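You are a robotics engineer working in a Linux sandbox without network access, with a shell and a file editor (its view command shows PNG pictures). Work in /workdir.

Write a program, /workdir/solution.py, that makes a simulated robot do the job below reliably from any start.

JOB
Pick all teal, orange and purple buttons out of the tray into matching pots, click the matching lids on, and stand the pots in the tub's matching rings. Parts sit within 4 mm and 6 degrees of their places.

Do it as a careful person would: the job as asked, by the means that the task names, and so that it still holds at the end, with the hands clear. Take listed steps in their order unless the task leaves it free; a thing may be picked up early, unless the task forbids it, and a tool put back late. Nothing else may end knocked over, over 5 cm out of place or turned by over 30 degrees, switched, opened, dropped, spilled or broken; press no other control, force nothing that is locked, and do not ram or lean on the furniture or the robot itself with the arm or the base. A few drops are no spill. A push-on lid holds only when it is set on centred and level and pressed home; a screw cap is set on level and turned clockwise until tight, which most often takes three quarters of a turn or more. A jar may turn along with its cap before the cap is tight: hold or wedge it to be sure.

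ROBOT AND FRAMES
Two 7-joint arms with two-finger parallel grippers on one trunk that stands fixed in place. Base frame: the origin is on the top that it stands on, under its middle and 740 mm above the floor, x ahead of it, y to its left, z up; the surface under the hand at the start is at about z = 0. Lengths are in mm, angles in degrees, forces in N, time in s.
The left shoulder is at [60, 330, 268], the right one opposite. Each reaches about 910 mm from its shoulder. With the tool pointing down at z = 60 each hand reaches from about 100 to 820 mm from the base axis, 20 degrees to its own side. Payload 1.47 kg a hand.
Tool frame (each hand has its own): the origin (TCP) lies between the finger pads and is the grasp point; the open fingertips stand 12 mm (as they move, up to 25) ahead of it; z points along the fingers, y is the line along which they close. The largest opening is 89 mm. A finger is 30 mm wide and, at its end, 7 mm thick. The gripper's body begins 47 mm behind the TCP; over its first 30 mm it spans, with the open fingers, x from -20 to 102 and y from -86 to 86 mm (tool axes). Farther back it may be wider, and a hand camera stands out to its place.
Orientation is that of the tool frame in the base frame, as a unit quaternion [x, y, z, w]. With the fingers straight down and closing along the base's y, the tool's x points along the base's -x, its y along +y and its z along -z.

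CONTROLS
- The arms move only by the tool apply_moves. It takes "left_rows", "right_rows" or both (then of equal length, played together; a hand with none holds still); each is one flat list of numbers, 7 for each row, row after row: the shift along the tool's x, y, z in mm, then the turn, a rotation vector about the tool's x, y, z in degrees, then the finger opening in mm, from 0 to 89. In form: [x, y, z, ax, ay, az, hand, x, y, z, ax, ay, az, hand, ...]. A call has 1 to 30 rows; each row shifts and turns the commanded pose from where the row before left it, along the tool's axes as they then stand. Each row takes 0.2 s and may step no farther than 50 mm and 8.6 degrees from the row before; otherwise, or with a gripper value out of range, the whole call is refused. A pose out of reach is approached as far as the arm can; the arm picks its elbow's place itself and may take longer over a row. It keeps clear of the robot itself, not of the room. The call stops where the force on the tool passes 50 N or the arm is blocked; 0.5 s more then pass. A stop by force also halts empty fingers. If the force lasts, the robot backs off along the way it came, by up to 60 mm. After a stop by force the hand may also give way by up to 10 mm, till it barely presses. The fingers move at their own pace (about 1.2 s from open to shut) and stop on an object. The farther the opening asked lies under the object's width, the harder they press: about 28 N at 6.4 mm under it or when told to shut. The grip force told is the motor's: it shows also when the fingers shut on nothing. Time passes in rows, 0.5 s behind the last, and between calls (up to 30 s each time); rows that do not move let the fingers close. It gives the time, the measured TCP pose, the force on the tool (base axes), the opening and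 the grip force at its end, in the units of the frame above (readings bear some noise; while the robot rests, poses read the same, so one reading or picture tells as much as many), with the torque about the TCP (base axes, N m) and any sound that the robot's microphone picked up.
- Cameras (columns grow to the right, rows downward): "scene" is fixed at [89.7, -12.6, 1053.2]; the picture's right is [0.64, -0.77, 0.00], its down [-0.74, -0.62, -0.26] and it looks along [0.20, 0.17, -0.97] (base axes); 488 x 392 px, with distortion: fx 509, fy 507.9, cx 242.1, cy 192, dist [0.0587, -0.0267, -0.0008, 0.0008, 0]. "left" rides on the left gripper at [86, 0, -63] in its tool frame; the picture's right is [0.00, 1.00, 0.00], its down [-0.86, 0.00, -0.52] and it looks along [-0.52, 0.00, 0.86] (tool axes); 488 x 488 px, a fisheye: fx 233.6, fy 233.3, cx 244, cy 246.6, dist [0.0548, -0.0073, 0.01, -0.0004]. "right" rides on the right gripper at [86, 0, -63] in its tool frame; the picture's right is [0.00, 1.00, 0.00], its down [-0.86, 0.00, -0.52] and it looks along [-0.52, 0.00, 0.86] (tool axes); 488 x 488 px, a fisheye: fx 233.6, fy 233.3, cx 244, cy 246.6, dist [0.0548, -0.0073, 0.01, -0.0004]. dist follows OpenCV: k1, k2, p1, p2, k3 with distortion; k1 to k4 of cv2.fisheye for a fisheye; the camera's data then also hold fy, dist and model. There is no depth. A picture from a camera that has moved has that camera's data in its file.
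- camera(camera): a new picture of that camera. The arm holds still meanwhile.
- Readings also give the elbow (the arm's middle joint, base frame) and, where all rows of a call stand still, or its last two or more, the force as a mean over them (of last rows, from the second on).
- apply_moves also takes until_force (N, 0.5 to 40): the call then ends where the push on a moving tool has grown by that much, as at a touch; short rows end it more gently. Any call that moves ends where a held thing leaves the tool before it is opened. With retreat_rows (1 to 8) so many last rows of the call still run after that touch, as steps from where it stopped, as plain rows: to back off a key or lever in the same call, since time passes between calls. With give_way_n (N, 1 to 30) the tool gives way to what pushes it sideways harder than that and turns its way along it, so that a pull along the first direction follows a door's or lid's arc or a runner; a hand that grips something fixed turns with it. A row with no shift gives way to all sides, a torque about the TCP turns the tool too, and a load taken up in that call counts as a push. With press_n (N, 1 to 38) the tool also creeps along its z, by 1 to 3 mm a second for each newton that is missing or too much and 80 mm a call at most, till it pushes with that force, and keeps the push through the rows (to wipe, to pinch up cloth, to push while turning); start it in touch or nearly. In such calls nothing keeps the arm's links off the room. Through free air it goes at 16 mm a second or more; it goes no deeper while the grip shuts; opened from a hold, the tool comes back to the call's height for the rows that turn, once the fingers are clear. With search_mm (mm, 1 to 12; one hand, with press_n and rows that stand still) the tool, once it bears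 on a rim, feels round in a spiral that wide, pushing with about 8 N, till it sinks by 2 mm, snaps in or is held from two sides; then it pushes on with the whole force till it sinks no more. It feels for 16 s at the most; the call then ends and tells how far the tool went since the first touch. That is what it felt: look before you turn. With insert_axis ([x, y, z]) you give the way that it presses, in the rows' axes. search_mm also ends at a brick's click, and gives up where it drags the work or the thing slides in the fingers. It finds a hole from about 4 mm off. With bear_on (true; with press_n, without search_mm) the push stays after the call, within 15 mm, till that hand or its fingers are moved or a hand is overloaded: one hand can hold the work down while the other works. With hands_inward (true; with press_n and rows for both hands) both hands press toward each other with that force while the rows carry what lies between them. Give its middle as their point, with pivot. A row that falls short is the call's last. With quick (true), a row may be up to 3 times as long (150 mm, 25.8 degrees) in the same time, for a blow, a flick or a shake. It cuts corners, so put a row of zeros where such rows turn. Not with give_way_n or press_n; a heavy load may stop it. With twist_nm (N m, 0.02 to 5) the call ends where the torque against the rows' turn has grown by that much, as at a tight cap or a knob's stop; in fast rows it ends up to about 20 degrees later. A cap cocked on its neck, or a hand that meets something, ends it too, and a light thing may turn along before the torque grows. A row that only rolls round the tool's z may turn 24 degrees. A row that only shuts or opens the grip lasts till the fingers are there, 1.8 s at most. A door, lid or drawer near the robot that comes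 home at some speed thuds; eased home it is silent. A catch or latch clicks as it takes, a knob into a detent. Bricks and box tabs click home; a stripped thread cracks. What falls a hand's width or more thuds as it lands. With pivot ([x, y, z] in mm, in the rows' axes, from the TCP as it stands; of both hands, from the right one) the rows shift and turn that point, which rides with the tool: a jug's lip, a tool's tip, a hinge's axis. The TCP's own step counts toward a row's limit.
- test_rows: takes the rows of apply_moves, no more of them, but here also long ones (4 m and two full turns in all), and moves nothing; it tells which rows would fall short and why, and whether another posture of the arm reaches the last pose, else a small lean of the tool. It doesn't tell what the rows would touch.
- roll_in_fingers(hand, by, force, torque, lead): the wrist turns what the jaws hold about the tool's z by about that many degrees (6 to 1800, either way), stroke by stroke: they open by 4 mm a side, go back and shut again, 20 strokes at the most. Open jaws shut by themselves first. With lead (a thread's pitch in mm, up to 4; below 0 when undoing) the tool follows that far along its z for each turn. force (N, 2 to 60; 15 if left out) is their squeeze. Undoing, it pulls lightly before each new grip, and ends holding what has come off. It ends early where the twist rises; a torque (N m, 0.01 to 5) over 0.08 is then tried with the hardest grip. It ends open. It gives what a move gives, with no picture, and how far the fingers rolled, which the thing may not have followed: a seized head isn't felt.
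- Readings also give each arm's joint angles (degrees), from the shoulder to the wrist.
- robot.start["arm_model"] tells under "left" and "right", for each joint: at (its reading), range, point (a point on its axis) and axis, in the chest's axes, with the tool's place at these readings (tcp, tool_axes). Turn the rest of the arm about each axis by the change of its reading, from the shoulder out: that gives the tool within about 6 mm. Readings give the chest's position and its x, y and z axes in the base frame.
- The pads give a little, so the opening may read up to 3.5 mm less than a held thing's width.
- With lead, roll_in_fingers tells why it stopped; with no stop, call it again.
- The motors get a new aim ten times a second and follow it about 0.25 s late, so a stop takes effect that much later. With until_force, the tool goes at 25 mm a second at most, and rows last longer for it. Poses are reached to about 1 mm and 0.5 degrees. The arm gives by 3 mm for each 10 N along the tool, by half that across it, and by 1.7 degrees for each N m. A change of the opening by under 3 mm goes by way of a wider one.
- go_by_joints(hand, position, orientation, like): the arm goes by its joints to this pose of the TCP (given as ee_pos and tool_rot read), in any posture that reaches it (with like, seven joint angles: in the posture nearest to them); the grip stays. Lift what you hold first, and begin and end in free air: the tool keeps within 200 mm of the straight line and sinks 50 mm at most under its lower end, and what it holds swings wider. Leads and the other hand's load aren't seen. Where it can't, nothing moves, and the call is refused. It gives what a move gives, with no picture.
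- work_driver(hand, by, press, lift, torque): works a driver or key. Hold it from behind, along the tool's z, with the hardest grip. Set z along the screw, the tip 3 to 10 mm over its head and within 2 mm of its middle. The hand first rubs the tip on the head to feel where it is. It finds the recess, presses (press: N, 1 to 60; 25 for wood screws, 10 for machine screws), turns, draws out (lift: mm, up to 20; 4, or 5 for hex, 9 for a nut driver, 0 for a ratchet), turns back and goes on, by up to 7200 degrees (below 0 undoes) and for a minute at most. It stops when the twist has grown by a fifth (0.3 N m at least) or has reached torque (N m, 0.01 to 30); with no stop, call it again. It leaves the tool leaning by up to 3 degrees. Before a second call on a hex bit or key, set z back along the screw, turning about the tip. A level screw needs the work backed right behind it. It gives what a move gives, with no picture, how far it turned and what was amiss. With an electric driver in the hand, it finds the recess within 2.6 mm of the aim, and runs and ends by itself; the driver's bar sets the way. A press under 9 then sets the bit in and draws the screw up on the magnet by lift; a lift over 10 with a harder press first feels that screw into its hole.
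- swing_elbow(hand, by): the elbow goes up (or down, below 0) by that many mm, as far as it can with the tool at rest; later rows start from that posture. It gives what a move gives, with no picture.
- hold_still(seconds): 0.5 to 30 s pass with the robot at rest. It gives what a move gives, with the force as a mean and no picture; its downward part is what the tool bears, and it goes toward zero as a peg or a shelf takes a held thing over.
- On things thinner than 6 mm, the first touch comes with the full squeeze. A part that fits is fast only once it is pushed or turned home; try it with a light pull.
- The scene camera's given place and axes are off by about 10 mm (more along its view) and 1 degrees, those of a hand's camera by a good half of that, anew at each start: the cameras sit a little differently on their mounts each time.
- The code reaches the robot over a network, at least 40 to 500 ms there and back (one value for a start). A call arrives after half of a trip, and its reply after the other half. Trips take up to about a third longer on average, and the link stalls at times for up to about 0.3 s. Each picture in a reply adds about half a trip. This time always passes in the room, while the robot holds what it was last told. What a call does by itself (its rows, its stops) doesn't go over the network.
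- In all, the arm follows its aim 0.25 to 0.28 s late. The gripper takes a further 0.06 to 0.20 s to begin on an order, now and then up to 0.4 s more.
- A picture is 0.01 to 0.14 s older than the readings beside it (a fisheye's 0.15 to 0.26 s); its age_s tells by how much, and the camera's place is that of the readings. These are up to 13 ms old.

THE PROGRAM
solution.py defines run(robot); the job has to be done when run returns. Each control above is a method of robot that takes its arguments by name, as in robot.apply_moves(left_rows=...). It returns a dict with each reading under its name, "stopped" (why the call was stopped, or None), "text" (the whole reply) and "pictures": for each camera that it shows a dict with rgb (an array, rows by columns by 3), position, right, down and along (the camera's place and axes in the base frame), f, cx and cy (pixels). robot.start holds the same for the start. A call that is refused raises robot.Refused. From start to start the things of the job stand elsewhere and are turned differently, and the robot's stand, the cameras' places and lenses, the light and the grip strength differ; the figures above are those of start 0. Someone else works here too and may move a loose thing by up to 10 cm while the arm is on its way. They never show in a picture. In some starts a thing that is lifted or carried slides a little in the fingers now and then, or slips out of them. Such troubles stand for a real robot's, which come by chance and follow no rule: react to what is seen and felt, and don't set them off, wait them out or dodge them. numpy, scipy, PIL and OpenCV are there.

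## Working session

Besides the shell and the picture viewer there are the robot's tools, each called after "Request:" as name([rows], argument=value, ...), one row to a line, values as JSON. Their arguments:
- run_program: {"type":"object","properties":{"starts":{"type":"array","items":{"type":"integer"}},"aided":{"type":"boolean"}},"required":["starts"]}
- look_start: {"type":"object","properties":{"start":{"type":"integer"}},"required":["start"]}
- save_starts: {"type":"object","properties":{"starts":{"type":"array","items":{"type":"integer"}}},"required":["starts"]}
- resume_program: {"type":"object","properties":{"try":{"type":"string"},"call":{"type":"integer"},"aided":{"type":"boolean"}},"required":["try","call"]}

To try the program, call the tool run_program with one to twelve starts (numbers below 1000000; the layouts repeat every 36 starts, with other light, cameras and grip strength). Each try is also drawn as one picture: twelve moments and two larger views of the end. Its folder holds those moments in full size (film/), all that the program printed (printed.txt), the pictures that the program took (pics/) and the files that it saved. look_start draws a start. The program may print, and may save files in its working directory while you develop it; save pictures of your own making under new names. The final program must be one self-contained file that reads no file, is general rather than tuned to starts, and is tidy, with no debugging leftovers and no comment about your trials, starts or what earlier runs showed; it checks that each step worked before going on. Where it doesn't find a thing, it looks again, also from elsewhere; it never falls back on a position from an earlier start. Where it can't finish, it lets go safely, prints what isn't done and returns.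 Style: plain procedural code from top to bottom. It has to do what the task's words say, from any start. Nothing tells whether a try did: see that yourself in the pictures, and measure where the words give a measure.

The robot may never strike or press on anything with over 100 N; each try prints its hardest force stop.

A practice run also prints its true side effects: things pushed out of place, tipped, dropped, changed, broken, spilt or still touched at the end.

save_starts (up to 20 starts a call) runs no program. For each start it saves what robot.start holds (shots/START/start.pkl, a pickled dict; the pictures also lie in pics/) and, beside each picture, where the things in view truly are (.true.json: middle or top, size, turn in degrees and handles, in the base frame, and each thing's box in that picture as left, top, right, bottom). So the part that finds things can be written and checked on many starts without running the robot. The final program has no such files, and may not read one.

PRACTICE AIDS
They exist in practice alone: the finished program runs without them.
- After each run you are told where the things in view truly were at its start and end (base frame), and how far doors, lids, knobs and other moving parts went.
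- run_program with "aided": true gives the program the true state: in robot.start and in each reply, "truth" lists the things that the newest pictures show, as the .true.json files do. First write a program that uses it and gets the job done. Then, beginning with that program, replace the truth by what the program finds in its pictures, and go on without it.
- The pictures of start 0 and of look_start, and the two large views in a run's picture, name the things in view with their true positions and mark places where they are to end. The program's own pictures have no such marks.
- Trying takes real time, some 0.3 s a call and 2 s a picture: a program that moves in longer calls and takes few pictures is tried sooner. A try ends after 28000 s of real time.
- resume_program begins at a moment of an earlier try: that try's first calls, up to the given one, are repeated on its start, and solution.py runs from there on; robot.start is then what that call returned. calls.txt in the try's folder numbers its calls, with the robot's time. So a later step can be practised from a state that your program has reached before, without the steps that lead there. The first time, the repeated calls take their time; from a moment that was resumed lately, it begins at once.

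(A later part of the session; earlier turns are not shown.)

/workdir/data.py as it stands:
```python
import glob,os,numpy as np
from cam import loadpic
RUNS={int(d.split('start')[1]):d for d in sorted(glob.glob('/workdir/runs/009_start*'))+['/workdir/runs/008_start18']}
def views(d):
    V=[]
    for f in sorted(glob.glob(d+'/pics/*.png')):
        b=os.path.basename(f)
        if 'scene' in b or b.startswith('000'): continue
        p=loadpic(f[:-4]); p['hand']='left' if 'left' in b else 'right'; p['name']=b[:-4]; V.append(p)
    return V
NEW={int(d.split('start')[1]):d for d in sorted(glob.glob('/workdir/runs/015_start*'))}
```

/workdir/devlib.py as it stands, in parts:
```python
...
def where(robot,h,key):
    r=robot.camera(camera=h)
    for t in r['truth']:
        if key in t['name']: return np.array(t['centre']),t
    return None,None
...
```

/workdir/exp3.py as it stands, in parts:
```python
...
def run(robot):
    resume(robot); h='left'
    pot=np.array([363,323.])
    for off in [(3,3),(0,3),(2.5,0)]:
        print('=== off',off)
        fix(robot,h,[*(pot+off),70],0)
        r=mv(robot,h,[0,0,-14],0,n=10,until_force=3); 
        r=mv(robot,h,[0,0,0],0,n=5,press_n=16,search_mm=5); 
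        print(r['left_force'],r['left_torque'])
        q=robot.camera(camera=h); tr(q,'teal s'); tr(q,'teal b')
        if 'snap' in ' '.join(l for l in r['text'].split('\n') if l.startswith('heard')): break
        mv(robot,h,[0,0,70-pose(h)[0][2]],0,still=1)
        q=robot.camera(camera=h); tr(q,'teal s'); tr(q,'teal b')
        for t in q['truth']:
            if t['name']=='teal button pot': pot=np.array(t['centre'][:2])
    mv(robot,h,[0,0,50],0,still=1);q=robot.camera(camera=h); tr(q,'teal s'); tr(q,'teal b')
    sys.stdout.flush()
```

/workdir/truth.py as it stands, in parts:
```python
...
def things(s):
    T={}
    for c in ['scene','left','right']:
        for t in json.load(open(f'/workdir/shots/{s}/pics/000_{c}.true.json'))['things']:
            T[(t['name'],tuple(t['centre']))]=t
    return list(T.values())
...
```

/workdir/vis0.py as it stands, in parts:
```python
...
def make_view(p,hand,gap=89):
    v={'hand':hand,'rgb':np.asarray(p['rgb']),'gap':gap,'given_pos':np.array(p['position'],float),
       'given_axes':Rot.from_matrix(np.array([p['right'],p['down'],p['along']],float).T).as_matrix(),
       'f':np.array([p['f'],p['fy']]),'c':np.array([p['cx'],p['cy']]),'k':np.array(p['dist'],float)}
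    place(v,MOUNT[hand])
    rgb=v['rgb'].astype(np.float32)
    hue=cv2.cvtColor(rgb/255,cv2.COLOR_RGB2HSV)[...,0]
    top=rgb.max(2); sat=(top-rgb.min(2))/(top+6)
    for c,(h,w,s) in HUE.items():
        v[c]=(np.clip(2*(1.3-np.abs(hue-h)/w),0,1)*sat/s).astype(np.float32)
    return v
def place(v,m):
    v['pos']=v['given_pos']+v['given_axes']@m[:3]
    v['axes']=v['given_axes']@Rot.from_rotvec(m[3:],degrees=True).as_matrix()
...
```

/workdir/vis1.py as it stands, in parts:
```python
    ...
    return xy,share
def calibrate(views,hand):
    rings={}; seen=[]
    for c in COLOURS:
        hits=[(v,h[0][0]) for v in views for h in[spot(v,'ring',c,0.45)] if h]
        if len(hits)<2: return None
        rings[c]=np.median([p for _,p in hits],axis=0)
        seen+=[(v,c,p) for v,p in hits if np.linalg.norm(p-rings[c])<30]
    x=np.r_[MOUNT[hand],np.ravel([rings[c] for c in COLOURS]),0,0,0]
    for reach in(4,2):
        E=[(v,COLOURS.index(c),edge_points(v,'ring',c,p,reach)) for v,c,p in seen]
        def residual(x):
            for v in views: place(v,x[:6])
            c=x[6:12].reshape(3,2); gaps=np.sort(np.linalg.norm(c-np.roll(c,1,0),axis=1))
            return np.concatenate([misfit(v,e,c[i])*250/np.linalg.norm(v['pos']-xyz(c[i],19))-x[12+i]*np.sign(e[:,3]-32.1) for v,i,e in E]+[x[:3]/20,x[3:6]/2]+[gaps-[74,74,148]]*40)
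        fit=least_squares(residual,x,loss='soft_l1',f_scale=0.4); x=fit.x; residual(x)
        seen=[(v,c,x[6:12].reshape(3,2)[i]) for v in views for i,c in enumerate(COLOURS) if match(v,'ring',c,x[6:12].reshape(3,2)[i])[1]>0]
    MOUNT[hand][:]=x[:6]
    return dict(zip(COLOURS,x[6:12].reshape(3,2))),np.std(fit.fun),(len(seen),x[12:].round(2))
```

View /workdir/tmp/m.png

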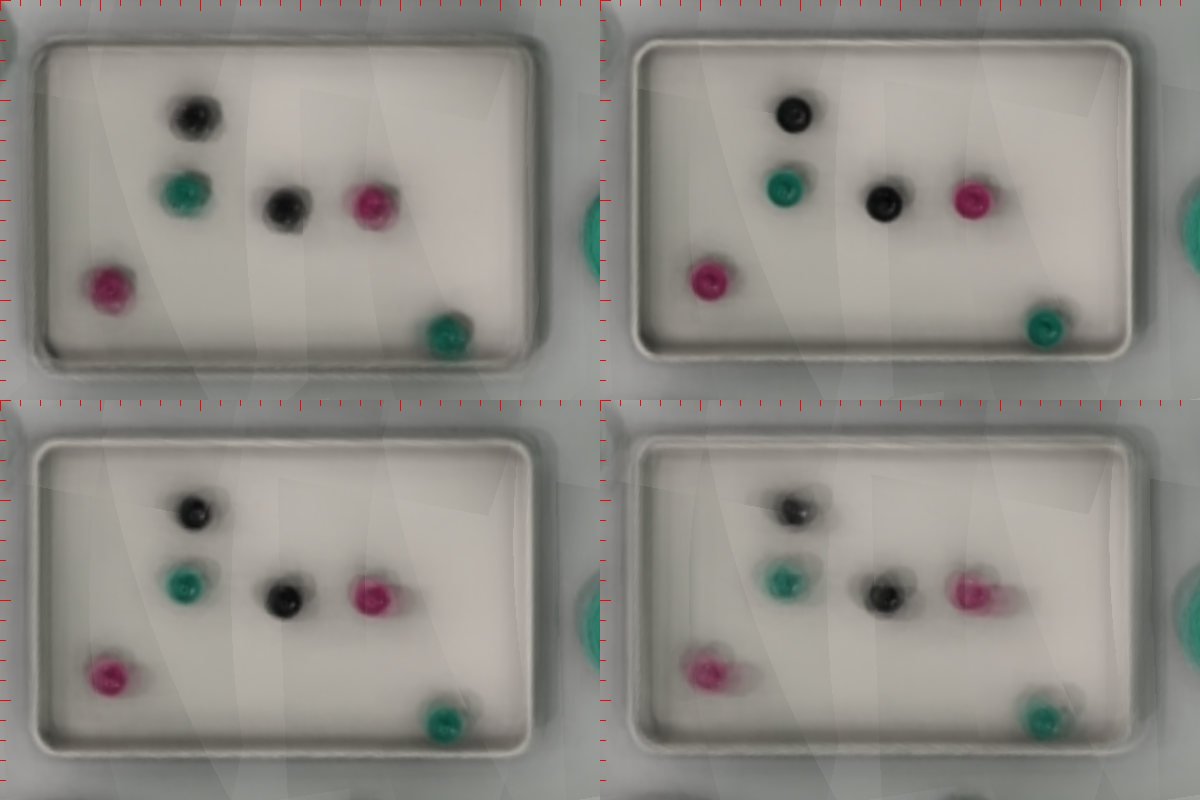

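```bash
mkdir -p /workdir/src; cd /workdir/src; cat > a_head.py <<'EOF'
"""Sort buttons into pots, click the lids on and stand the pots in the tub's rings.

Everything is found in pictures of the hand camera, whose mount is first calibrated on the
tub's rings. A pose is [x, y, z, heading, lean]: the heading is the side on which the camera
rides, and a positive lean points the fingers toward that side.
"""
import cv2
import numpy as np
from scipy.optimize import least_squares
from scipy.spatial.transform import Rotation

ORDER = {"teal": 4, "orange": 4, "purple": 3}
# Middle hue, half width of the hue window and usual saturation.
PAINT = {"teal": (166, 16, 0.70), "orange": (28, 11, 0.80), "purple": (255, 22, 0.48),
         "pink": (330, 18, 0.70)}
BASE = {"left": np.array([60.0, 330.0]), "right": np.array([60.0, -330.0])}
BENCH = (10, 690, -520, 680)

# Radius and height of each kind of thing; "closed" is a pot with its lid on.
SIZE = {"button": (9.5, 15), "lid": (29.5, 10.5), "pot": (27, 42), "closed": (29.5, 45.5)}
# Opening on the way in, width when held, and height of the fingertips over the thing's foot.
GRIP = {"button": (32, 18.6, 1.2), "lid": (73, 58.3, 1.2), "pot": (68, 53.5, 16),
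        "closed": (72, 58.3, 29)}
RING_TOP, RING_FLOOR, RING_PITCH = 19, 3, 74
TRAY_HALF, TRAY_TOP, TRAY_FLOOR = (79, 123), 16, 4

state = {}
world = {}


def wrap(angle):
    return (angle + 180) % 360 - 180


def unit(degrees):
    angle = np.radians(degrees)
    return np.stack([np.cos(angle), np.sin(angle)], -1)


def bearing(vector):
    return np.degrees(np.arctan2(vector[..., 1], vector[..., 0]))


def length(vector):
    return np.linalg.norm(vector, axis=-1)


def at_height(xy, z):
    xy = np.asarray(xy, float)
    return np.concatenate([xy, np.broadcast_to(z, xy.shape[:-1])[..., None]], -1)


def grid(x0, x1, y0, y1, step):
    xs, ys = np.arange(x0, x1 + 1e-6, step), np.arange(y0, y1 + 1e-6, step)
    return np.stack(np.meshgrid(xs, ys, indexing="ij"), -1)


def arc(radius, z, step, half=180, middle=0):
    angles = np.arange(0, 360, step) if half == 180 else np.arange(-half, half + 1, step)
    return at_height(radius * unit(middle + angles), z)


# ---------------------------------------------------------------- solids

def solid(xy, top, radius=0, half=(0, 0), turn=0, slope=0):
    """An upright box with rounded corners, whose front may lean back by slope."""
    return {"xy": np.array(xy, float), "top": top, "radius": radius, "half": half,
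            "axes": np.array([unit(turn), unit(turn + 90)]).T, "slope": slope}


def gap_to(solids, points):
    """Distance from each point to the nearest of the solids, at most 60 mm."""
    gap = np.full(points.shape[:-1], 60.0)
    if not gap.size:
        return gap
    flat = points.reshape(-1, 3)
    low, high = flat.min(0), flat.max(0)
    for s in solids:
        away = length(s["xy"] - np.clip(s["xy"], low[:2], high[:2]))
        if away > 60 + s["radius"] + np.hypot(*s["half"]) or low[2] > s["top"] + 60:
            continue
        local = (points[..., :2] - s["xy"]) @ s["axes"]
        u, z = local[..., 0], points[..., 2]
        du = np.maximum(u, s["slope"] * z - u) - s["half"][0]
        dv = np.abs(local[..., 1]) - s["half"][1]
        side = np.hypot(np.maximum(du, 0), np.maximum(dv, 0)) - s["radius"]
        side += np.minimum(np.maximum(du, dv), 0)
        gap = np.minimum(gap, np.maximum(side, z - s["top"]))
    return gap


def tip_ahead(opening):
    return np.interp(opening, [0, 19, 32, 45, 60, 72, 89], [24.6, 25, 25, 23.8, 21.2, 18.3, 12.2])


def box_points(x0, x1, y0, y1, z0, z1, step):
    lines = [np.linspace(a, b, int(np.ceil((b - a) / step)) + 1)
             for a, b in ((x0, x1), (y0, y1), (z0, z1))]
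    points = np.stack(np.meshgrid(*lines), -1).reshape(-1, 3)
    return points[((points == (x0, y0, z0)) | (points == (x1, y1, z1))).any(1)]


def finger_parts(opening):
    """Points on the tip, shank and knuckle of both fingers, in tool axes."""
    y, z = opening / 2, tip_ahead(opening)
    parts = [box_points(-15, 15, y, y + 7, z - 20, z, 7.5),
             box_points(-15, 15, y, y + 13, z - 42, z - 20, 15),
             box_points(-18, 18, y, y + 28, z - 60, z - 42, 18)]
    return parts + [p * (1, -1, 1) for p in parts]


def hand_points(opening):
    """Points on the fingers, knuckles, body, camera and wrist, in tool axes."""
    wide = max(opening / 2 + 42, 66)
    return np.vstack(finger_parts(opening) + [
        box_points(-20, 20, -wide, wide, -77, tip_ahead(opening) - 60, 24),
        box_points(-40, 40, -64, 64, -160, -60, 40),
        box_points(62, 106, -22, 22, -90, -44, 23),
        box_points(-50, 50, -50, 50, -320, -160, 55)])


def thing_points(kind):
    """Points on the outside of a thing, from the middle of its foot."""
    radius, top = SIZE[kind]
    return np.vstack([arc(radius, 0, 20), arc(radius, top, 20), arc(radius / 2, 0, 90)])


EOF
cat > b_see.py <<'EOF'
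# ---------------------------------------------------------------- pictures

def mount_view(view, mount):
    """Set a view's camera pose from the reported one and the mount's correction."""
    view["eye"] = view["told_eye"] + view["told_axes"] @ mount[:3]
    view["axes"] = view["told_axes"] @ Rotation.from_rotvec(mount[3:], degrees=True).as_matrix()


def lens(view, angle):
    q, k = np.minimum(angle * angle, 2.0), view["k"]
    return 1 + q * (k[0] + q * (k[1] + q * (k[2] + q * k[3])))


def project(view, points):
    d = (points - view["eye"]) @ view["axes"]
    off = length(d[..., :2]) + 1e-9
    angle = np.arctan2(off, d[..., 2])
    return view["c"] + view["f"] * d[..., :2] * (angle * lens(view, angle) / off)[..., None]


def rays(view, pixels):
    flat = (pixels - view["c"]) / view["f"]
    off = length(flat) + 1e-9
    angle = off
    for _ in range(8):
        angle = off / lens(view, angle)
    return at_height(flat * (np.sin(angle) / off)[..., None], np.cos(angle)) @ view["axes"].T


def on_level(view, pixels, z):
    d = rays(view, pixels)
    reach = (z - view["eye"][2]) / np.minimum(d[..., 2], -0.05)
    return view["eye"][:2] + d[..., :2] * reach[..., None]


def sample(image, pixels):
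    count = pixels.size // 2
    padded = np.zeros((count // 1000 + 1, 1000, 2), np.float32)
    padded.reshape(-1, 2)[:count] = pixels.reshape(-1, 2)
    return cv2.remap(image, padded, None, cv2.INTER_LINEAR).ravel()[:count].reshape(pixels.shape[:-1])


def in_sight(view, pixels):
    return sample(view["clear"], pixels) > 250


def mask_view(view):
    """Mark the pixels that show the bench, not the hand, its load or something tall."""
    rows, cols = view["grey"].shape
    pixels = grid(1.5, cols, 1.5, rows, 4).transpose(1, 0, 2)
    levels = np.arange(50, min(view["eye"][2], 320), 14)[:, None, None]
    tall = [s for s in world["fixed"] if s["top"] > 50]
    hidden = (gap_to(tall, at_height(on_level(view, pixels, levels), levels)) < 0).any(0)
    hidden |= (length(pixels - view["c"]) > 258) | (pixels[..., 1] > 0.83 * rows)
    hidden = cv2.resize(hidden.astype(np.uint8), (cols, rows), interpolation=cv2.INTER_NEAREST)
    for part in view["own"]:
        cv2.fillConvexPoly(hidden, cv2.convexHull(project(view, part).astype(np.int32)), 1)
    view["clear"] = 255 - 255 * cv2.dilate(hidden, np.ones((9, 9), np.uint8))


def make_view(picture, hand, own):
    """A picture with its camera, and how strongly each pixel bears each paint."""
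    rgb = np.asarray(picture["rgb"], np.float32)
    axes = np.array([picture["right"], picture["down"], picture["along"]], float).T
    view = {"hand": hand, "own": own, "told_eye": np.array(picture["position"], float),
            "told_axes": Rotation.from_matrix(axes).as_matrix(), "k": picture["dist"],
            "f": np.array([picture["f"], picture["fy"]]),
            "c": np.array([picture["cx"], picture["cy"]]), "grey": rgb.mean(2)}
    hue = cv2.cvtColor(rgb / 255, cv2.COLOR_RGB2HSV)[..., 0]
    top = rgb.max(2)
    saturation = (top - rgb.min(2)) / (top + 6)
    for colour, (middle, window, usual) in PAINT.items():
        view[colour] = np.clip(2 * (1.3 - np.abs(hue - middle) / window), 0, 1) * saturation / usual
    view["black"] = np.clip((95 - top) / 50, 0, 1) * (saturation < 0.4)
    mount_view(view, world["mount"].get(hand, np.zeros(6)))
    mask_view(view)
    return view


# ---------------------------------------------------------------- finding things

# With x toward the camera: points that a thing's paint covers, and points that it leaves free.
PATTERN = {
    "button": (np.vstack([arc(2, 8, 120), arc(6, 7, 45)]), arc(17, 7, 30)),
    "lid": (np.vstack([arc(12, 10.5, 60), arc(25, 10.5, 20)]),
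            np.vstack([arc(36, 0, 20, 80), arc(36, 10.5, 20, 80, 180)])),
    "closed": (np.vstack([arc(12, 45.5, 60), arc(25, 45.5, 20)]), arc(35, 45.5, 11, 110, 180)),
    "ring": (arc(32.1, RING_TOP, 12), np.vstack([arc(20, RING_TOP, 30), arc(40, RING_TOP, 30)])),
    "pot": (np.vstack([arc(27, 19, 12, 48), arc(27, 31, 12, 48)]),
            np.vstack([arc(27, 6, 12, 48), arc(27, 44, 12, 48)]))}
# One painted point of each kind: how far toward the camera from its middle, and how high.
ANCHOR = {"button": (0, 7), "lid": (0, 10.5), "closed": (0, 45.5), "ring": (32.1, RING_TOP),
          "pot": (27, 31)}
# Arcs of the paint's outline, with 1 where the paint lies inside the arc and -1 where outside.
OUTLINE = {
    "button": [(arc(9.5, 3.5, 10, 80), 1), (arc(9.5, 10, 10, 80, 180), 1)],
    "lid": [(arc(29.3, 0, 5, 80), 1), (arc(29.3, 10.5, 5, 85, 180), 1)],
    "closed": [(arc(29.3, 45.5, 5, 95, 180), 1)],
    "ring": [(arc(34.5, RING_TOP, 6), 1), (arc(29.7, RING_TOP, 6), -1)],
    "pot": [(arc(27, 15, 3, 54), 1), (arc(27, 35, 3, 54), -1)]}


def facing(view, xy, points, floor):
    toward = view["eye"][:2] - xy
    toward = (toward / (length(toward)[..., None] + 1e-9))[..., None, :]
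    across = toward[..., ::-1] * (-1, 1)
    return at_height(xy[..., None, :] + points[:, :1] * toward + points[:, 1:2] * across,
                     points[:, 2] + np.asarray(floor)[..., None])


def match(view, kind, colour, xy, floor=0, share=0.75):
    """How well such a thing at xy fits a view, and the weight that this view deserves there."""
    off = length(view["eye"][:2] - xy)
    slant = np.degrees(np.arctan2(off, view["eye"][2] - ANCHOR[kind][1]))
    seen = (slant < 62) & (slant > (22 if kind == "pot" else -1))
    means = []
    for points in PATTERN[kind]:
        pixels = project(view, facing(view, xy, points, floor))
        ok = in_sight(view, pixels)
        painted = np.clip(2.5 * sample(view[colour], pixels) - 0.6, 0, 1)
        means.append((painted * ok).sum(-1) / np.maximum(ok.sum(-1), 1))
        seen = seen & (ok.mean(-1) > share)
    return means[0] - means[1], seen / np.hypot(off, view["eye"][2])


def agreement(views, kind, colour, xy, floor=0):
    """The views' mean fit of such a thing at xy, and how many of them see that place."""
    fits, weights = np.array([match(v, kind, colour, xy, floor) for v in views]).swapaxes(0, 1)
    return (fits * weights).sum(0) / (weights.sum(0) + 1e-12), (weights > 0).sum(0)


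def peaks(places, scores, least, apart):
    best = []
    for i in np.argsort(-scores):
        if scores[i] < least:
            break
        if all(length(places[i] - xy) > apart for xy, _ in best):
            best.append((places[i], scores[i]))
    return best


def on_bench(xy):
    x, y = xy[..., 0], xy[..., 1]
    return (x > BENCH[0]) & (x < BENCH[1]) & (y > BENCH[2]) & (y < BENCH[3])


def spot(view, kind, colour, least):
    """Places where one view shows such a thing, the best first."""
    pixels = np.argwhere((view[colour] > 0.45) & (view["clear"] > 0))[:, ::-1].astype(float)
    forward, z = ANCHOR[kind]
    xy = on_level(view, pixels, z)
    xy = xy - forward * unit(bearing(view["eye"][:2] - xy))
    xy = 2 * np.unique(np.round(xy[on_bench(xy)] / 2), axis=0)
    if not len(xy):
        return []
    fit, weight = match(view, kind, colour, xy)
    return peaks(xy, fit * (weight > 0), least, 14 if kind == "button" else 30)


def search(views, kind, colour, least):
    """Places where the views agree on such a thing, the best first."""
    seeds = [hit for view in views for hit in spot(view, kind, colour, 0.4)]
    if not seeds:
        return []
    seeds = peaks(np.array([xy for xy, _ in seeds]), np.array([fit for _, fit in seeds]), 0, 5)
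    xy = np.vstack([xy + grid(-4, 4, -4, 4, 2).reshape(-1, 2) for xy, _ in seeds])
    fit, count = agreement(views, kind, colour, xy, floor_under(kind, xy))
    return peaks(xy, fit - 0.1 * (count < min(2, len(views))), least, 14 if kind == "button" else 30)


def edge_points(view, kind, colour, xy, floor, reach):
    """Pixels on the paint's outline near where it is expected: column, row, height, radius."""
    steps = np.arange(-reach - 1, reach + 1.01, 0.25)
    found = []
    for points, side in OUTLINE[kind]:
        radius = length(points[0, :2])
        points = facing(view, xy, points, floor)
        outward = at_height((points[:, :2] - xy) / radius, 0)
        pixels = project(view, points[:, None] + outward[:, None] * steps[:, None])
        paint = sample(view[colour], pixels)
        drop = side * (paint[:, :-8] - paint[:, 8:])
        steepest = drop.max(1, keepdims=True)
        near = np.abs(np.arange(drop.shape[1]) - drop.argmax(1)[:, None]) <= 6
        weight = np.clip(drop - 0.6 * steepest, 0, None) * near
        off = (weight * steps[4:-4]).sum(1) / (weight.sum(1) + 1e-9)
        ok = in_sight(view, pixels).all(1) & (steepest[:, 0] > 0.2) & (np.abs(off) < reach - 0.3)
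        edge = project(view, points + outward * off[:, None])
        found.append(np.c_[edge, points[:, 2], np.full(len(points), radius)][ok])
    return np.vstack(found)


def refine(views, kind, colour, xy, floor=0):
    """The middle of a thing from its outline, and the share of the outline that bears it out."""
    views = [v for v in views if match(v, kind, colour, xy, floor, 0.3)[1] > 0]
    share = 0
    for reach in (5, 2.5):
        edges = [edge_points(v, kind, colour, xy, floor, reach) for v in views]
        if sum(map(len, edges)) < 12:
            return xy, 0
        points = np.vstack([on_level(v, e[:, :2], e[:, 2]) for v, e in zip(views, edges)])
        radii = np.vstack(edges)[:, 3]
        fit = least_squares(lambda c: length(points - c) - radii, xy, loss="cauchy", f_scale=0.8)
        xy = fit.x
        share = (np.abs(fit.fun) < 1.2).sum() / (len(views) * sum(len(p) for p, _ in OUTLINE[kind]))
    return xy, share


def calibrate(views):
    """Fit the camera's mount so that all views agree on the three rings. True if that worked."""
    hand, sightings, rings = views[0]["hand"], [], []
    for i, colour in enumerate(ORDER):
        hits = [(v, xy) for v in views for xy, _ in spot(v, "ring", colour, 0.45)[:1]]
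        if len(hits) < 2:
            return False
        rings.append(np.median([xy for _, xy in hits], axis=0))
        sightings += [(v, i, colour, xy) for v, xy in hits if length(xy - rings[i]) < 30]

    def residuals(x, edges):
        for view in views:
            mount_view(view, x[:6])
        middles = x[6:12].reshape(3, 2)
        spacing = np.sort(length(middles - np.roll(middles, 1, 0))) - RING_PITCH * np.array([1, 1, 2])
        terms = [x[:3] / 20, x[3:6] / 2, np.tile(spacing, 40)]
        for view, i, e in edges:
            off = length(on_level(view, e[:, :2], e[:, 2]) - middles[i]) - e[:, 3]
            scale = 250 / length(view["eye"] - at_height(middles[i], RING_TOP))
            terms.append(off * scale - x[12 + i] * np.sign(e[:, 3] - 32))
        return np.concatenate(terms)

    # The unknowns: the mount, the rings' middles and how much wider each ring's paint looks.
    x = np.r_[world["mount"].get(hand, np.zeros(6)), np.ravel(rings), 0, 0, 0]
    for reach in (4, 2):
        edges = [(v, i, edge_points(v, "ring", colour, xy, 0, reach)) for v, i, colour, xy in sightings]
        x = least_squares(residuals, x, loss="soft_l1", f_scale=0.4, args=(edges,)).x
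        misfit = np.median(np.abs(residuals(x, edges)))
        sightings = [(v, i, colour, x[6 + 2 * i:8 + 2 * i]) for v in views for i, colour in enumerate(ORDER)
                     if match(v, "ring", colour, x[6 + 2 * i:8 + 2 * i])[1] > 0]
    log("calibrate", hand, x[:6].round(1), "misfit", round(misfit, 2), len(sightings))  #D
    if misfit > 0.5:
        return False
    world["mount"][hand] = x[:6]
    world["rings"] = dict(zip(ORDER, x[6:12].reshape(3, 2)))
    return True


# ---------------------------------------------------------------- the room

def feature_cloud(views):
    """Points in space on which at least three views agree."""
    sift, features, cloud = cv2.SIFT_create(contrastThreshold=0.015, edgeThreshold=12), [], []
    for view in views:
        large = cv2.resize(view["grey"].astype(np.uint8), None, fx=2, fy=2, interpolation=cv2.INTER_CUBIC)
        keys, marks = sift.detectAndCompute(large, cv2.resize(view["clear"], large.shape[::-1]))
        if len(keys) > 5:
            pixels = np.array([key.pt for key in keys]) / 2 - 0.375
            features.append((view["eye"], rays(view, pixels), np.sqrt(marks / marks.sum(1, keepdims=True))))
    for eye, own, own_marks in features:
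        depths = []
        for other_eye, other, other_marks in features:
            shift = other_eye - eye
            if not 30 < length(shift) < 330:
                continue
            normal = np.cross(shift, own)
            likeness = own_marks @ other_marks.T
            on_line = likeness * (np.abs(normal @ other.T) < 0.006 * length(normal)[:, None])
            partner = other[on_line.argmax(1)]
            cosine = (own * partner).sum(1)
            depth = (own @ shift - cosine * (partner @ shift)) / (1 - cosine ** 2 + 1e-9)
            ok = (on_line.max(1) > np.maximum(0.85, likeness.max(1) - 0.03)) & (depth > 60) & (cosine < 0.99)
            depths.append(np.where(ok, depth, np.nan))
        if len(depths) > 1:
            depths = np.sort(np.array(depths).T, 1)
            same = np.diff(depths, axis=1) < 0.03 * depths[:, 1:]
            depth = depths[np.arange(len(own)), same.argmax(1)]
            cloud.append((eye + own * depth[:, None])[same.any(1)])
    return np.vstack(cloud + [np.zeros((0, 3))])


def find_panels(views):
    """Cards and stands that lean back from the robot, as solids."""
    cloud = feature_cloud(views)
    cloud = cloud[(cloud[:, 2] > 28) & (cloud[:, 2] < 300) & (cloud[:, 0] < BENCH[1])]
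    cloud = cloud[cloud[:, 0] > np.mean([xy[0] for xy in world["rings"].values()])]
    panels = []
    while len(cloud) >= 20 and len(panels) < 3:
        best = (0,)
        for turn in np.arange(-30, 31, 2):
            for slope in np.arange(0.1, 0.7, 0.04):
                foot = np.sort(cloud[:, :2] @ unit(turn) - slope * cloud[:, 2])
                count = np.searchsorted(foot, foot + 8) - np.arange(len(foot))
                best = max(best, (count.max() - abs(turn) / 10, turn, slope, foot[count.argmax()] + 4))
        _, turn, slope, foot = best
        depth = cloud[:, :2] @ unit(turn) - slope * cloud[:, 2] - foot
        along = cloud[:, :2] @ unit(turn + 90)
        runs = np.sort(along[np.abs(depth) < 5])
        runs = runs[np.searchsorted(runs, runs + 20) - np.searchsorted(runs, runs - 20) > 3]
        run = max(np.split(runs, np.flatnonzero(np.diff(runs) > 90) + 1), key=len)
        if len(run) < 20:
            break
        left, right = run[-1] + 22, run[0] - 22
        middle = (foot + 95) * unit(turn) + (left + right) / 2 * unit(turn + 90)
        panels.append(solid(middle, 280, 0, (100, (left - right) / 2), turn, slope))
        log("panel", len(run), "turn", turn, "slope", round(slope, 2), "foot", round(foot), round(right), round(left))  #D
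        cloud = cloud[(along > left + 20) | (along < right - 20)]
    return panels


def overhead(views, places, z, feature):
    """The weighted mean over the views of a feature, on a grid of places at height z."""
    total, weights = 0, 1e-12
    for view in views:
        pixels = project(view, at_height(places, z))
        ok = cv2.erode(in_sight(view, pixels).astype(np.uint8), np.ones((9, 9), np.uint8))
        weight = ok / (1 + (length(places - view["eye"][:2]) / 250) ** 4)
        total, weights = total + weight * feature(view, pixels), weights + weight
    return (total / weights).astype(np.float32)


def ridges(view, pixels):
    shade = np.log(sample(view["grey"], pixels) + 20)
    return np.clip(shade - cv2.GaussianBlur(shade, (0, 0), 2.5), -0.12, 0.12)


def map_room(views):
    """Find what stays where it is: tall panels, wooden sample boards, the tray and clutter."""
    world["fixed"] += find_panels(views)
    for view in views:
        mask_view(view)
    step = 1.5
    places = grid(*BENCH, step)
    wood = overhead(views, places, 10, lambda view, pixels: sample(view["orange"], pixels)) > 0.33
    wood = cv2.morphologyEx(wood.astype(np.uint8), cv2.MORPH_OPEN, np.ones((9, 9), np.uint8))
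    for contour in cv2.findContours(wood, cv2.RETR_EXTERNAL, cv2.CHAIN_APPROX_NONE)[0]:
        outline = places[contour[:, 0, 1], contour[:, 0, 0]].astype(np.float32)
        middle, size, turn = cv2.minAreaRect(outline)
        if max(size) > 130 and min(size) > 40:
            world["fixed"].append(solid(middle, 24, 2, np.array(size) / 2, turn))
            log("board", np.round(middle), np.round(size), round(turn))  #D
    ridge = overhead(views, places, TRAY_TOP - 1, ridges)
    best = (-1,)
    for turn in np.arange(-90, 90, 1.5):
        rim = solid((0, 0), 99, 10, np.array(TRAY_HALF) - 10, turn)
        kernel = np.abs(gap_to([rim], at_height(grid(-150, 150, -150, 150, step), 0))) < 1.3
        fit = cv2.filter2D(ridge, -1, kernel.astype(np.float32) / kernel.sum(), borderType=cv2.BORDER_CONSTANT)
        best = max(best, (fit.max(), turn, fit.argmax()))
    world["tray"] = solid(places.reshape(-1, 2)[best[2]], TRAY_TOP, 0, TRAY_HALF, best[1])
    log("tray", world["tray"]["xy"], best[:2])  #D
    busy = cv2.blur(overhead(views, places, 5, lambda v, p: np.abs(ridges(v, p))), (5, 5)) > 0.022
    world["places"] = places[::4, ::4]
    world["plain"] = step * cv2.distanceTransform(1 - busy.astype(np.uint8), cv2.DIST_L2, 5)[::4, ::4]


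def tub():
    ends = sorted(world["rings"].values(), key=lambda xy: xy[1])
    return solid(np.mean(ends, 0), 24, 0, (122, 49), bearing(ends[2] - ends[0]))


def floor_under(kind, xy):
    """The height of the surface on which such a thing at xy stands."""
    points = at_height(xy, 0)
    floor = np.zeros(points.shape[:-1])
    if kind != "ring" and "tray" in world:
        floor += TRAY_FLOOR * (gap_to([world["tray"]], points) < 0)
        in_ring = np.min([length(xy - ring) for ring in world["rings"].values()], 0) < 22
        floor += np.where(in_ring, RING_FLOOR, RING_TOP) * (gap_to([tub()], points) < 0)
    return floor


def obstacles(*spared):
    """All solids on the bench, but for the spared things."""
    tray = world["tray"]
    turn = bearing(tray["axes"][:, 0])
    solids = world["fixed"] + [tub()]
    for side, (far, wide) in enumerate([TRAY_HALF, TRAY_HALF[::-1]] * 2):
        way = turn + 90 * side
        solids.append(solid(tray["xy"] + far * unit(way), TRAY_TOP, 2.5, (0, wide), way))
    for thing in world["things"]:
        if not any(thing is other for other in spared):
            radius, top = SIZE[thing["kind"]]
            solids.append(solid(thing["xy"], floor_under(thing["kind"], thing["xy"]) + top, radius))
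    return solids


EOF
cd ..; cat > offline.py <<'EOF'
import sys,time,pickle,glob; sys.path.insert(0,'/workdir')
from data import *; from truth import things
def log(*a): print('   ',*a)
for f in('a_head','b_see'): exec(compile(open(f'/workdir/src/{f}.py').read(),f,'exec'))
def reset():
    world.clear(); world.update(mount={},things=[],fixed=[solid(BASE['left'],400,50),solid(BASE['left'],10,64),solid(BASE['right'],400,50),solid(BASE['right'],10,64),solid((0,0),1000,52)])
def offview(p,opening=89):
    A=np.array([p['right'],p['down'],p['along']]).T; c,s=0.8548,0.519
    R=A@np.array([[0,-c,-s],[1,0,0],[0,-s,c]]).T; t=p['position']-R@[86,0,-63]
    return make_view(p,p['hand'],[t+q@R.T for q in finger_parts(opening)])
EOF
cat > tmp/a.py <<'EOF'
exec(open('/workdir/offline.py').read())
ims=[]
for s,d in sorted(NEW.items()):
    t0=time.time(); reset(); print(s)
    V=[offview(p) for p in views(d)]; calibrate(V); t1=time.time(); map_room(V); t2=time.time()
    G=grid(0,760,-450,750,2)[::-1,::-1]; im=np.dstack([overhead(V,G,5,lambda v,p:sample(v['grey'],p))]*3).astype(np.uint8)
    for z,col in((1,(0,255,0)),(100,(0,0,255))): im[np.abs(gap_to(obstacles(),at_height(G,z)))<1.1]=col
    for p in world['places'][world['plain']>45]: im[int((760-p[0])/2),int((750-p[1])/2)%600]=(255,0,0)
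    T=things(s); out=''
    for kind,key,least in(('button',' coat button',0.55),('pot',' button pot',0.4),('lid',' snap lid',0.5)):
        S=[1];F=[]
        for c in ORDER:
            P=[t['centre'] for t in T if t['name']==c+key]
            for xy,sc in search(V,kind,c,least):
                if gap_to(world['fixed'],at_height(xy,5))<0: continue
                if any(length(xy-p[:2])<10 for p in P): S.append(sc)
                else: F.append('%s(%d,%d)%.2f'%(c[0],*xy,sc))
        out+='%s %d min %.2f %s | '%(kind,len(S)-1,min(S),' '.join(F))
    print('   ',out,[len(search(V,'button',c,0.6)) for c in('pink','black')],'t %.1f %.1f %.1f'%(t1-t0,t2-t1,time.time()-t2))
    cv2.putText(im,str(s),(5,20),0,0.7,(0,0,255),2); ims.append(im)
cv2.imwrite('tmp/m.png',np.vstack([np.hstack(ims[i:i+3]) for i in range(0,9,3)]))
EOF
python tmp/a.py
```

```text
1
    calibrate left [ 3.2  3.4 -6.2  0.4  0.3 -0.7] misfit 0.15 22
    panel 575 turn 0 slope 0.58 foot 528 -102 340
    board [344. 446.] [ 99. 207.] 90
    tray [289. 122.] (np.float32(0.08958438), np.float64(0.0))
    button 11 min 0.91 t(508,682)0.73 | pot 3 min 0.69  | lid 1 min 0.99 o(358,-70)1.00 p(458,-64)0.98 |  [3, 3] t 1.9 7.0 2.0
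2
    calibrate left [ 4.5  4.9 -1.  -0.3 -0.  -0.2] misfit 0.14 21
    panel 423 turn 0 slope 0.58 foot 528 -212 96
    panel 158 turn 0 slope 0.58 foot 469 326 574
    board [345. 642.] [ 76. 208.] 90
    board [345. 244.] [208. 100.] 0
    tray [290.5 -80.5] (np.float32(0.096149206), np.float64(0.0))
    button 11 min 0.97 t(624,-238)0.65 t(646,-234)0.65 t(256,684)0.56 o(598,-308)0.66 o(606,-320)0.65 p(600,-348)0.74 p(430,684)0.60 p(372,684)0.56 | pot 3 min 0.81 t(634,-224)0.46 t(210,-332)0.43 o(638,-264)0.46 p(474,-276)0.44 | lid 1 min 1.00 o(152,-162)1.00 p(478,-284)1.00 |  [5, 5] t 2.2 7.9 3.1
6
    calibrate left [-8.   3.  -5.7  0.2 -0.   0. ] misfit 0.13 22
    panel 722 turn -4 slope 0.58 foot 513 -133 317
    board [345. 445.] [100. 208.] 90
    tray [290.5 120.5] (np.float32(0.08495516), np.float64(0.0))
    button 11 min 0.91 o(474,560)0.59 | pot 3 min 0.52  | lid 1 min 0.99 o(458,-52)1.00 p(122,10)1.00 |  [3, 3] t 2.0 6.6 2.4
7
    calibrate left [ 1.  -2.2  4.3  0.2  0.3  0.1] misfit 0.16 21
    panel 477 turn 0 slope 0.58 foot 521 -208 212
    board [345. 345.] [100. 208.] 90
    tray [290.5  20. ] (np.float32(0.083010815), np.float64(0.0))
    button 11 min 0.94  | pot 3 min 0.87 p(458,-194)0.40 | lid 1 min 0.95 o(366,-194)1.00 p(464,-202)1.00 |  [3, 4] t 2.0 6.2 3.0
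11
    calibrate left [-2.5  0.4 -2.4 -0.2  0.4 -0.7] misfit 0.11 22
    panel 983 turn 0 slope 0.58 foot 531 -136 312
    panel 97 turn 4 slope 0.5 foot 509 389 518
    board [345. 345.] [100. 208.] 90
    tray [290.5  20. ] (np.float32(0.09981037), np.float64(0.0))
    button 11 min 0.97 t(510,572)0.70 | pot 3 min 0.82  | lid 1 min 0.97 o(360,-176)1.00 p(460,-176)1.00 |  [3, 2] t 2.1 9.4 2.7
15
    calibrate left [  1.7  -4.5 -11.1   0.1  -0.5   0.2] misfit 0.17 21
    panel 929 turn 0 slope 0.58 foot 513 -110 339
    board [345. 444.] [100. 208.] 90
    tray [290.5 120.5] (np.float32(0.085089654), np.float64(0.0))
    button 11 min 0.95 t(506,678)0.56 o(566,558)0.55 | pot 3 min 0.79  | lid 1 min 1.00 o(240,-68)1.00 p(444,-212)0.97 |  [3, 2] t 1.9 7.0 2.3
18
    calibrate left [ 5.2  3.   4.4 -0.   0.1  0.8] misfit 0.19 17
    panel 500 turn 0 slope 0.58 foot 527 -6 439
    board [345. 544.] [ 98. 206.] 90
    tray [289. 221.] (np.float32(0.08185877), np.float64(0.0))
    button 11 min 0.94 o(498,678)0.62 | pot 3 min 0.65  | lid 1 min 1.00 o(308,-64)1.00 p(466,30)0.99 |  [2, 3] t 1.8 6.6 2.0
24
    calibrate left [ 6.2  0.4  1.9  0.4 -0.5  0.2] misfit 0.13 21
    panel 1672 turn 0 slope 0.58 foot 478 -5 444
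    board [296. 543.] [100. 208.] 90
    tray [241.  219.5] (np.float32(0.08949672), np.float64(0.0))
    button 11 min 0.95 o(556,656)0.56 | pot 3 min 0.83  | lid 1 min 0.99 o(422,-26)1.00 p(308,-68)1.00 |  [3, 7] t 2.0 9.6 2.5
26
    calibrate left [-2.8  0.4  4.4  0.8 -0.5 -0.9] misfit 0.12 20
    panel 655 turn 0 slope 0.58 foot 522 -191 247
    board [344. 444.] [102. 210.] 90
    tray [290.5 120.5] (np.float32(0.08323851), np.float64(0.0))
    button 11 min 0.86 o(474,558)0.59 | pot 3 min 0.52  | lid 1 min 0.97 o(308,-166)1.00 p(466,-144)0.99 |  [3, 3] t 2.0 6.9 2.4
32
    calibrate left [-0.5  1.1  6.5  0.   0.3  0.3] misfit 0.15 21
    panel 847 turn 0 slope 0.62 foot 524 -203 246
    panel 94 turn 0 slope 0.58 foot 467 427 565
    board [344. 344.] [102. 210.] 90
    tray [289.  20.] (np.float32(0.097273044), np.float64(0.0))
    button 11 min 0.90 t(504,572)0.69 o(474,642)0.63 | pot 3 min 0.89 t(406,-318)0.45 | lid 1 min 1.00 o(226,-248)1.00 p(504,-248)1.00 |  [4, 3] t 2.0 8.5 2.3
```

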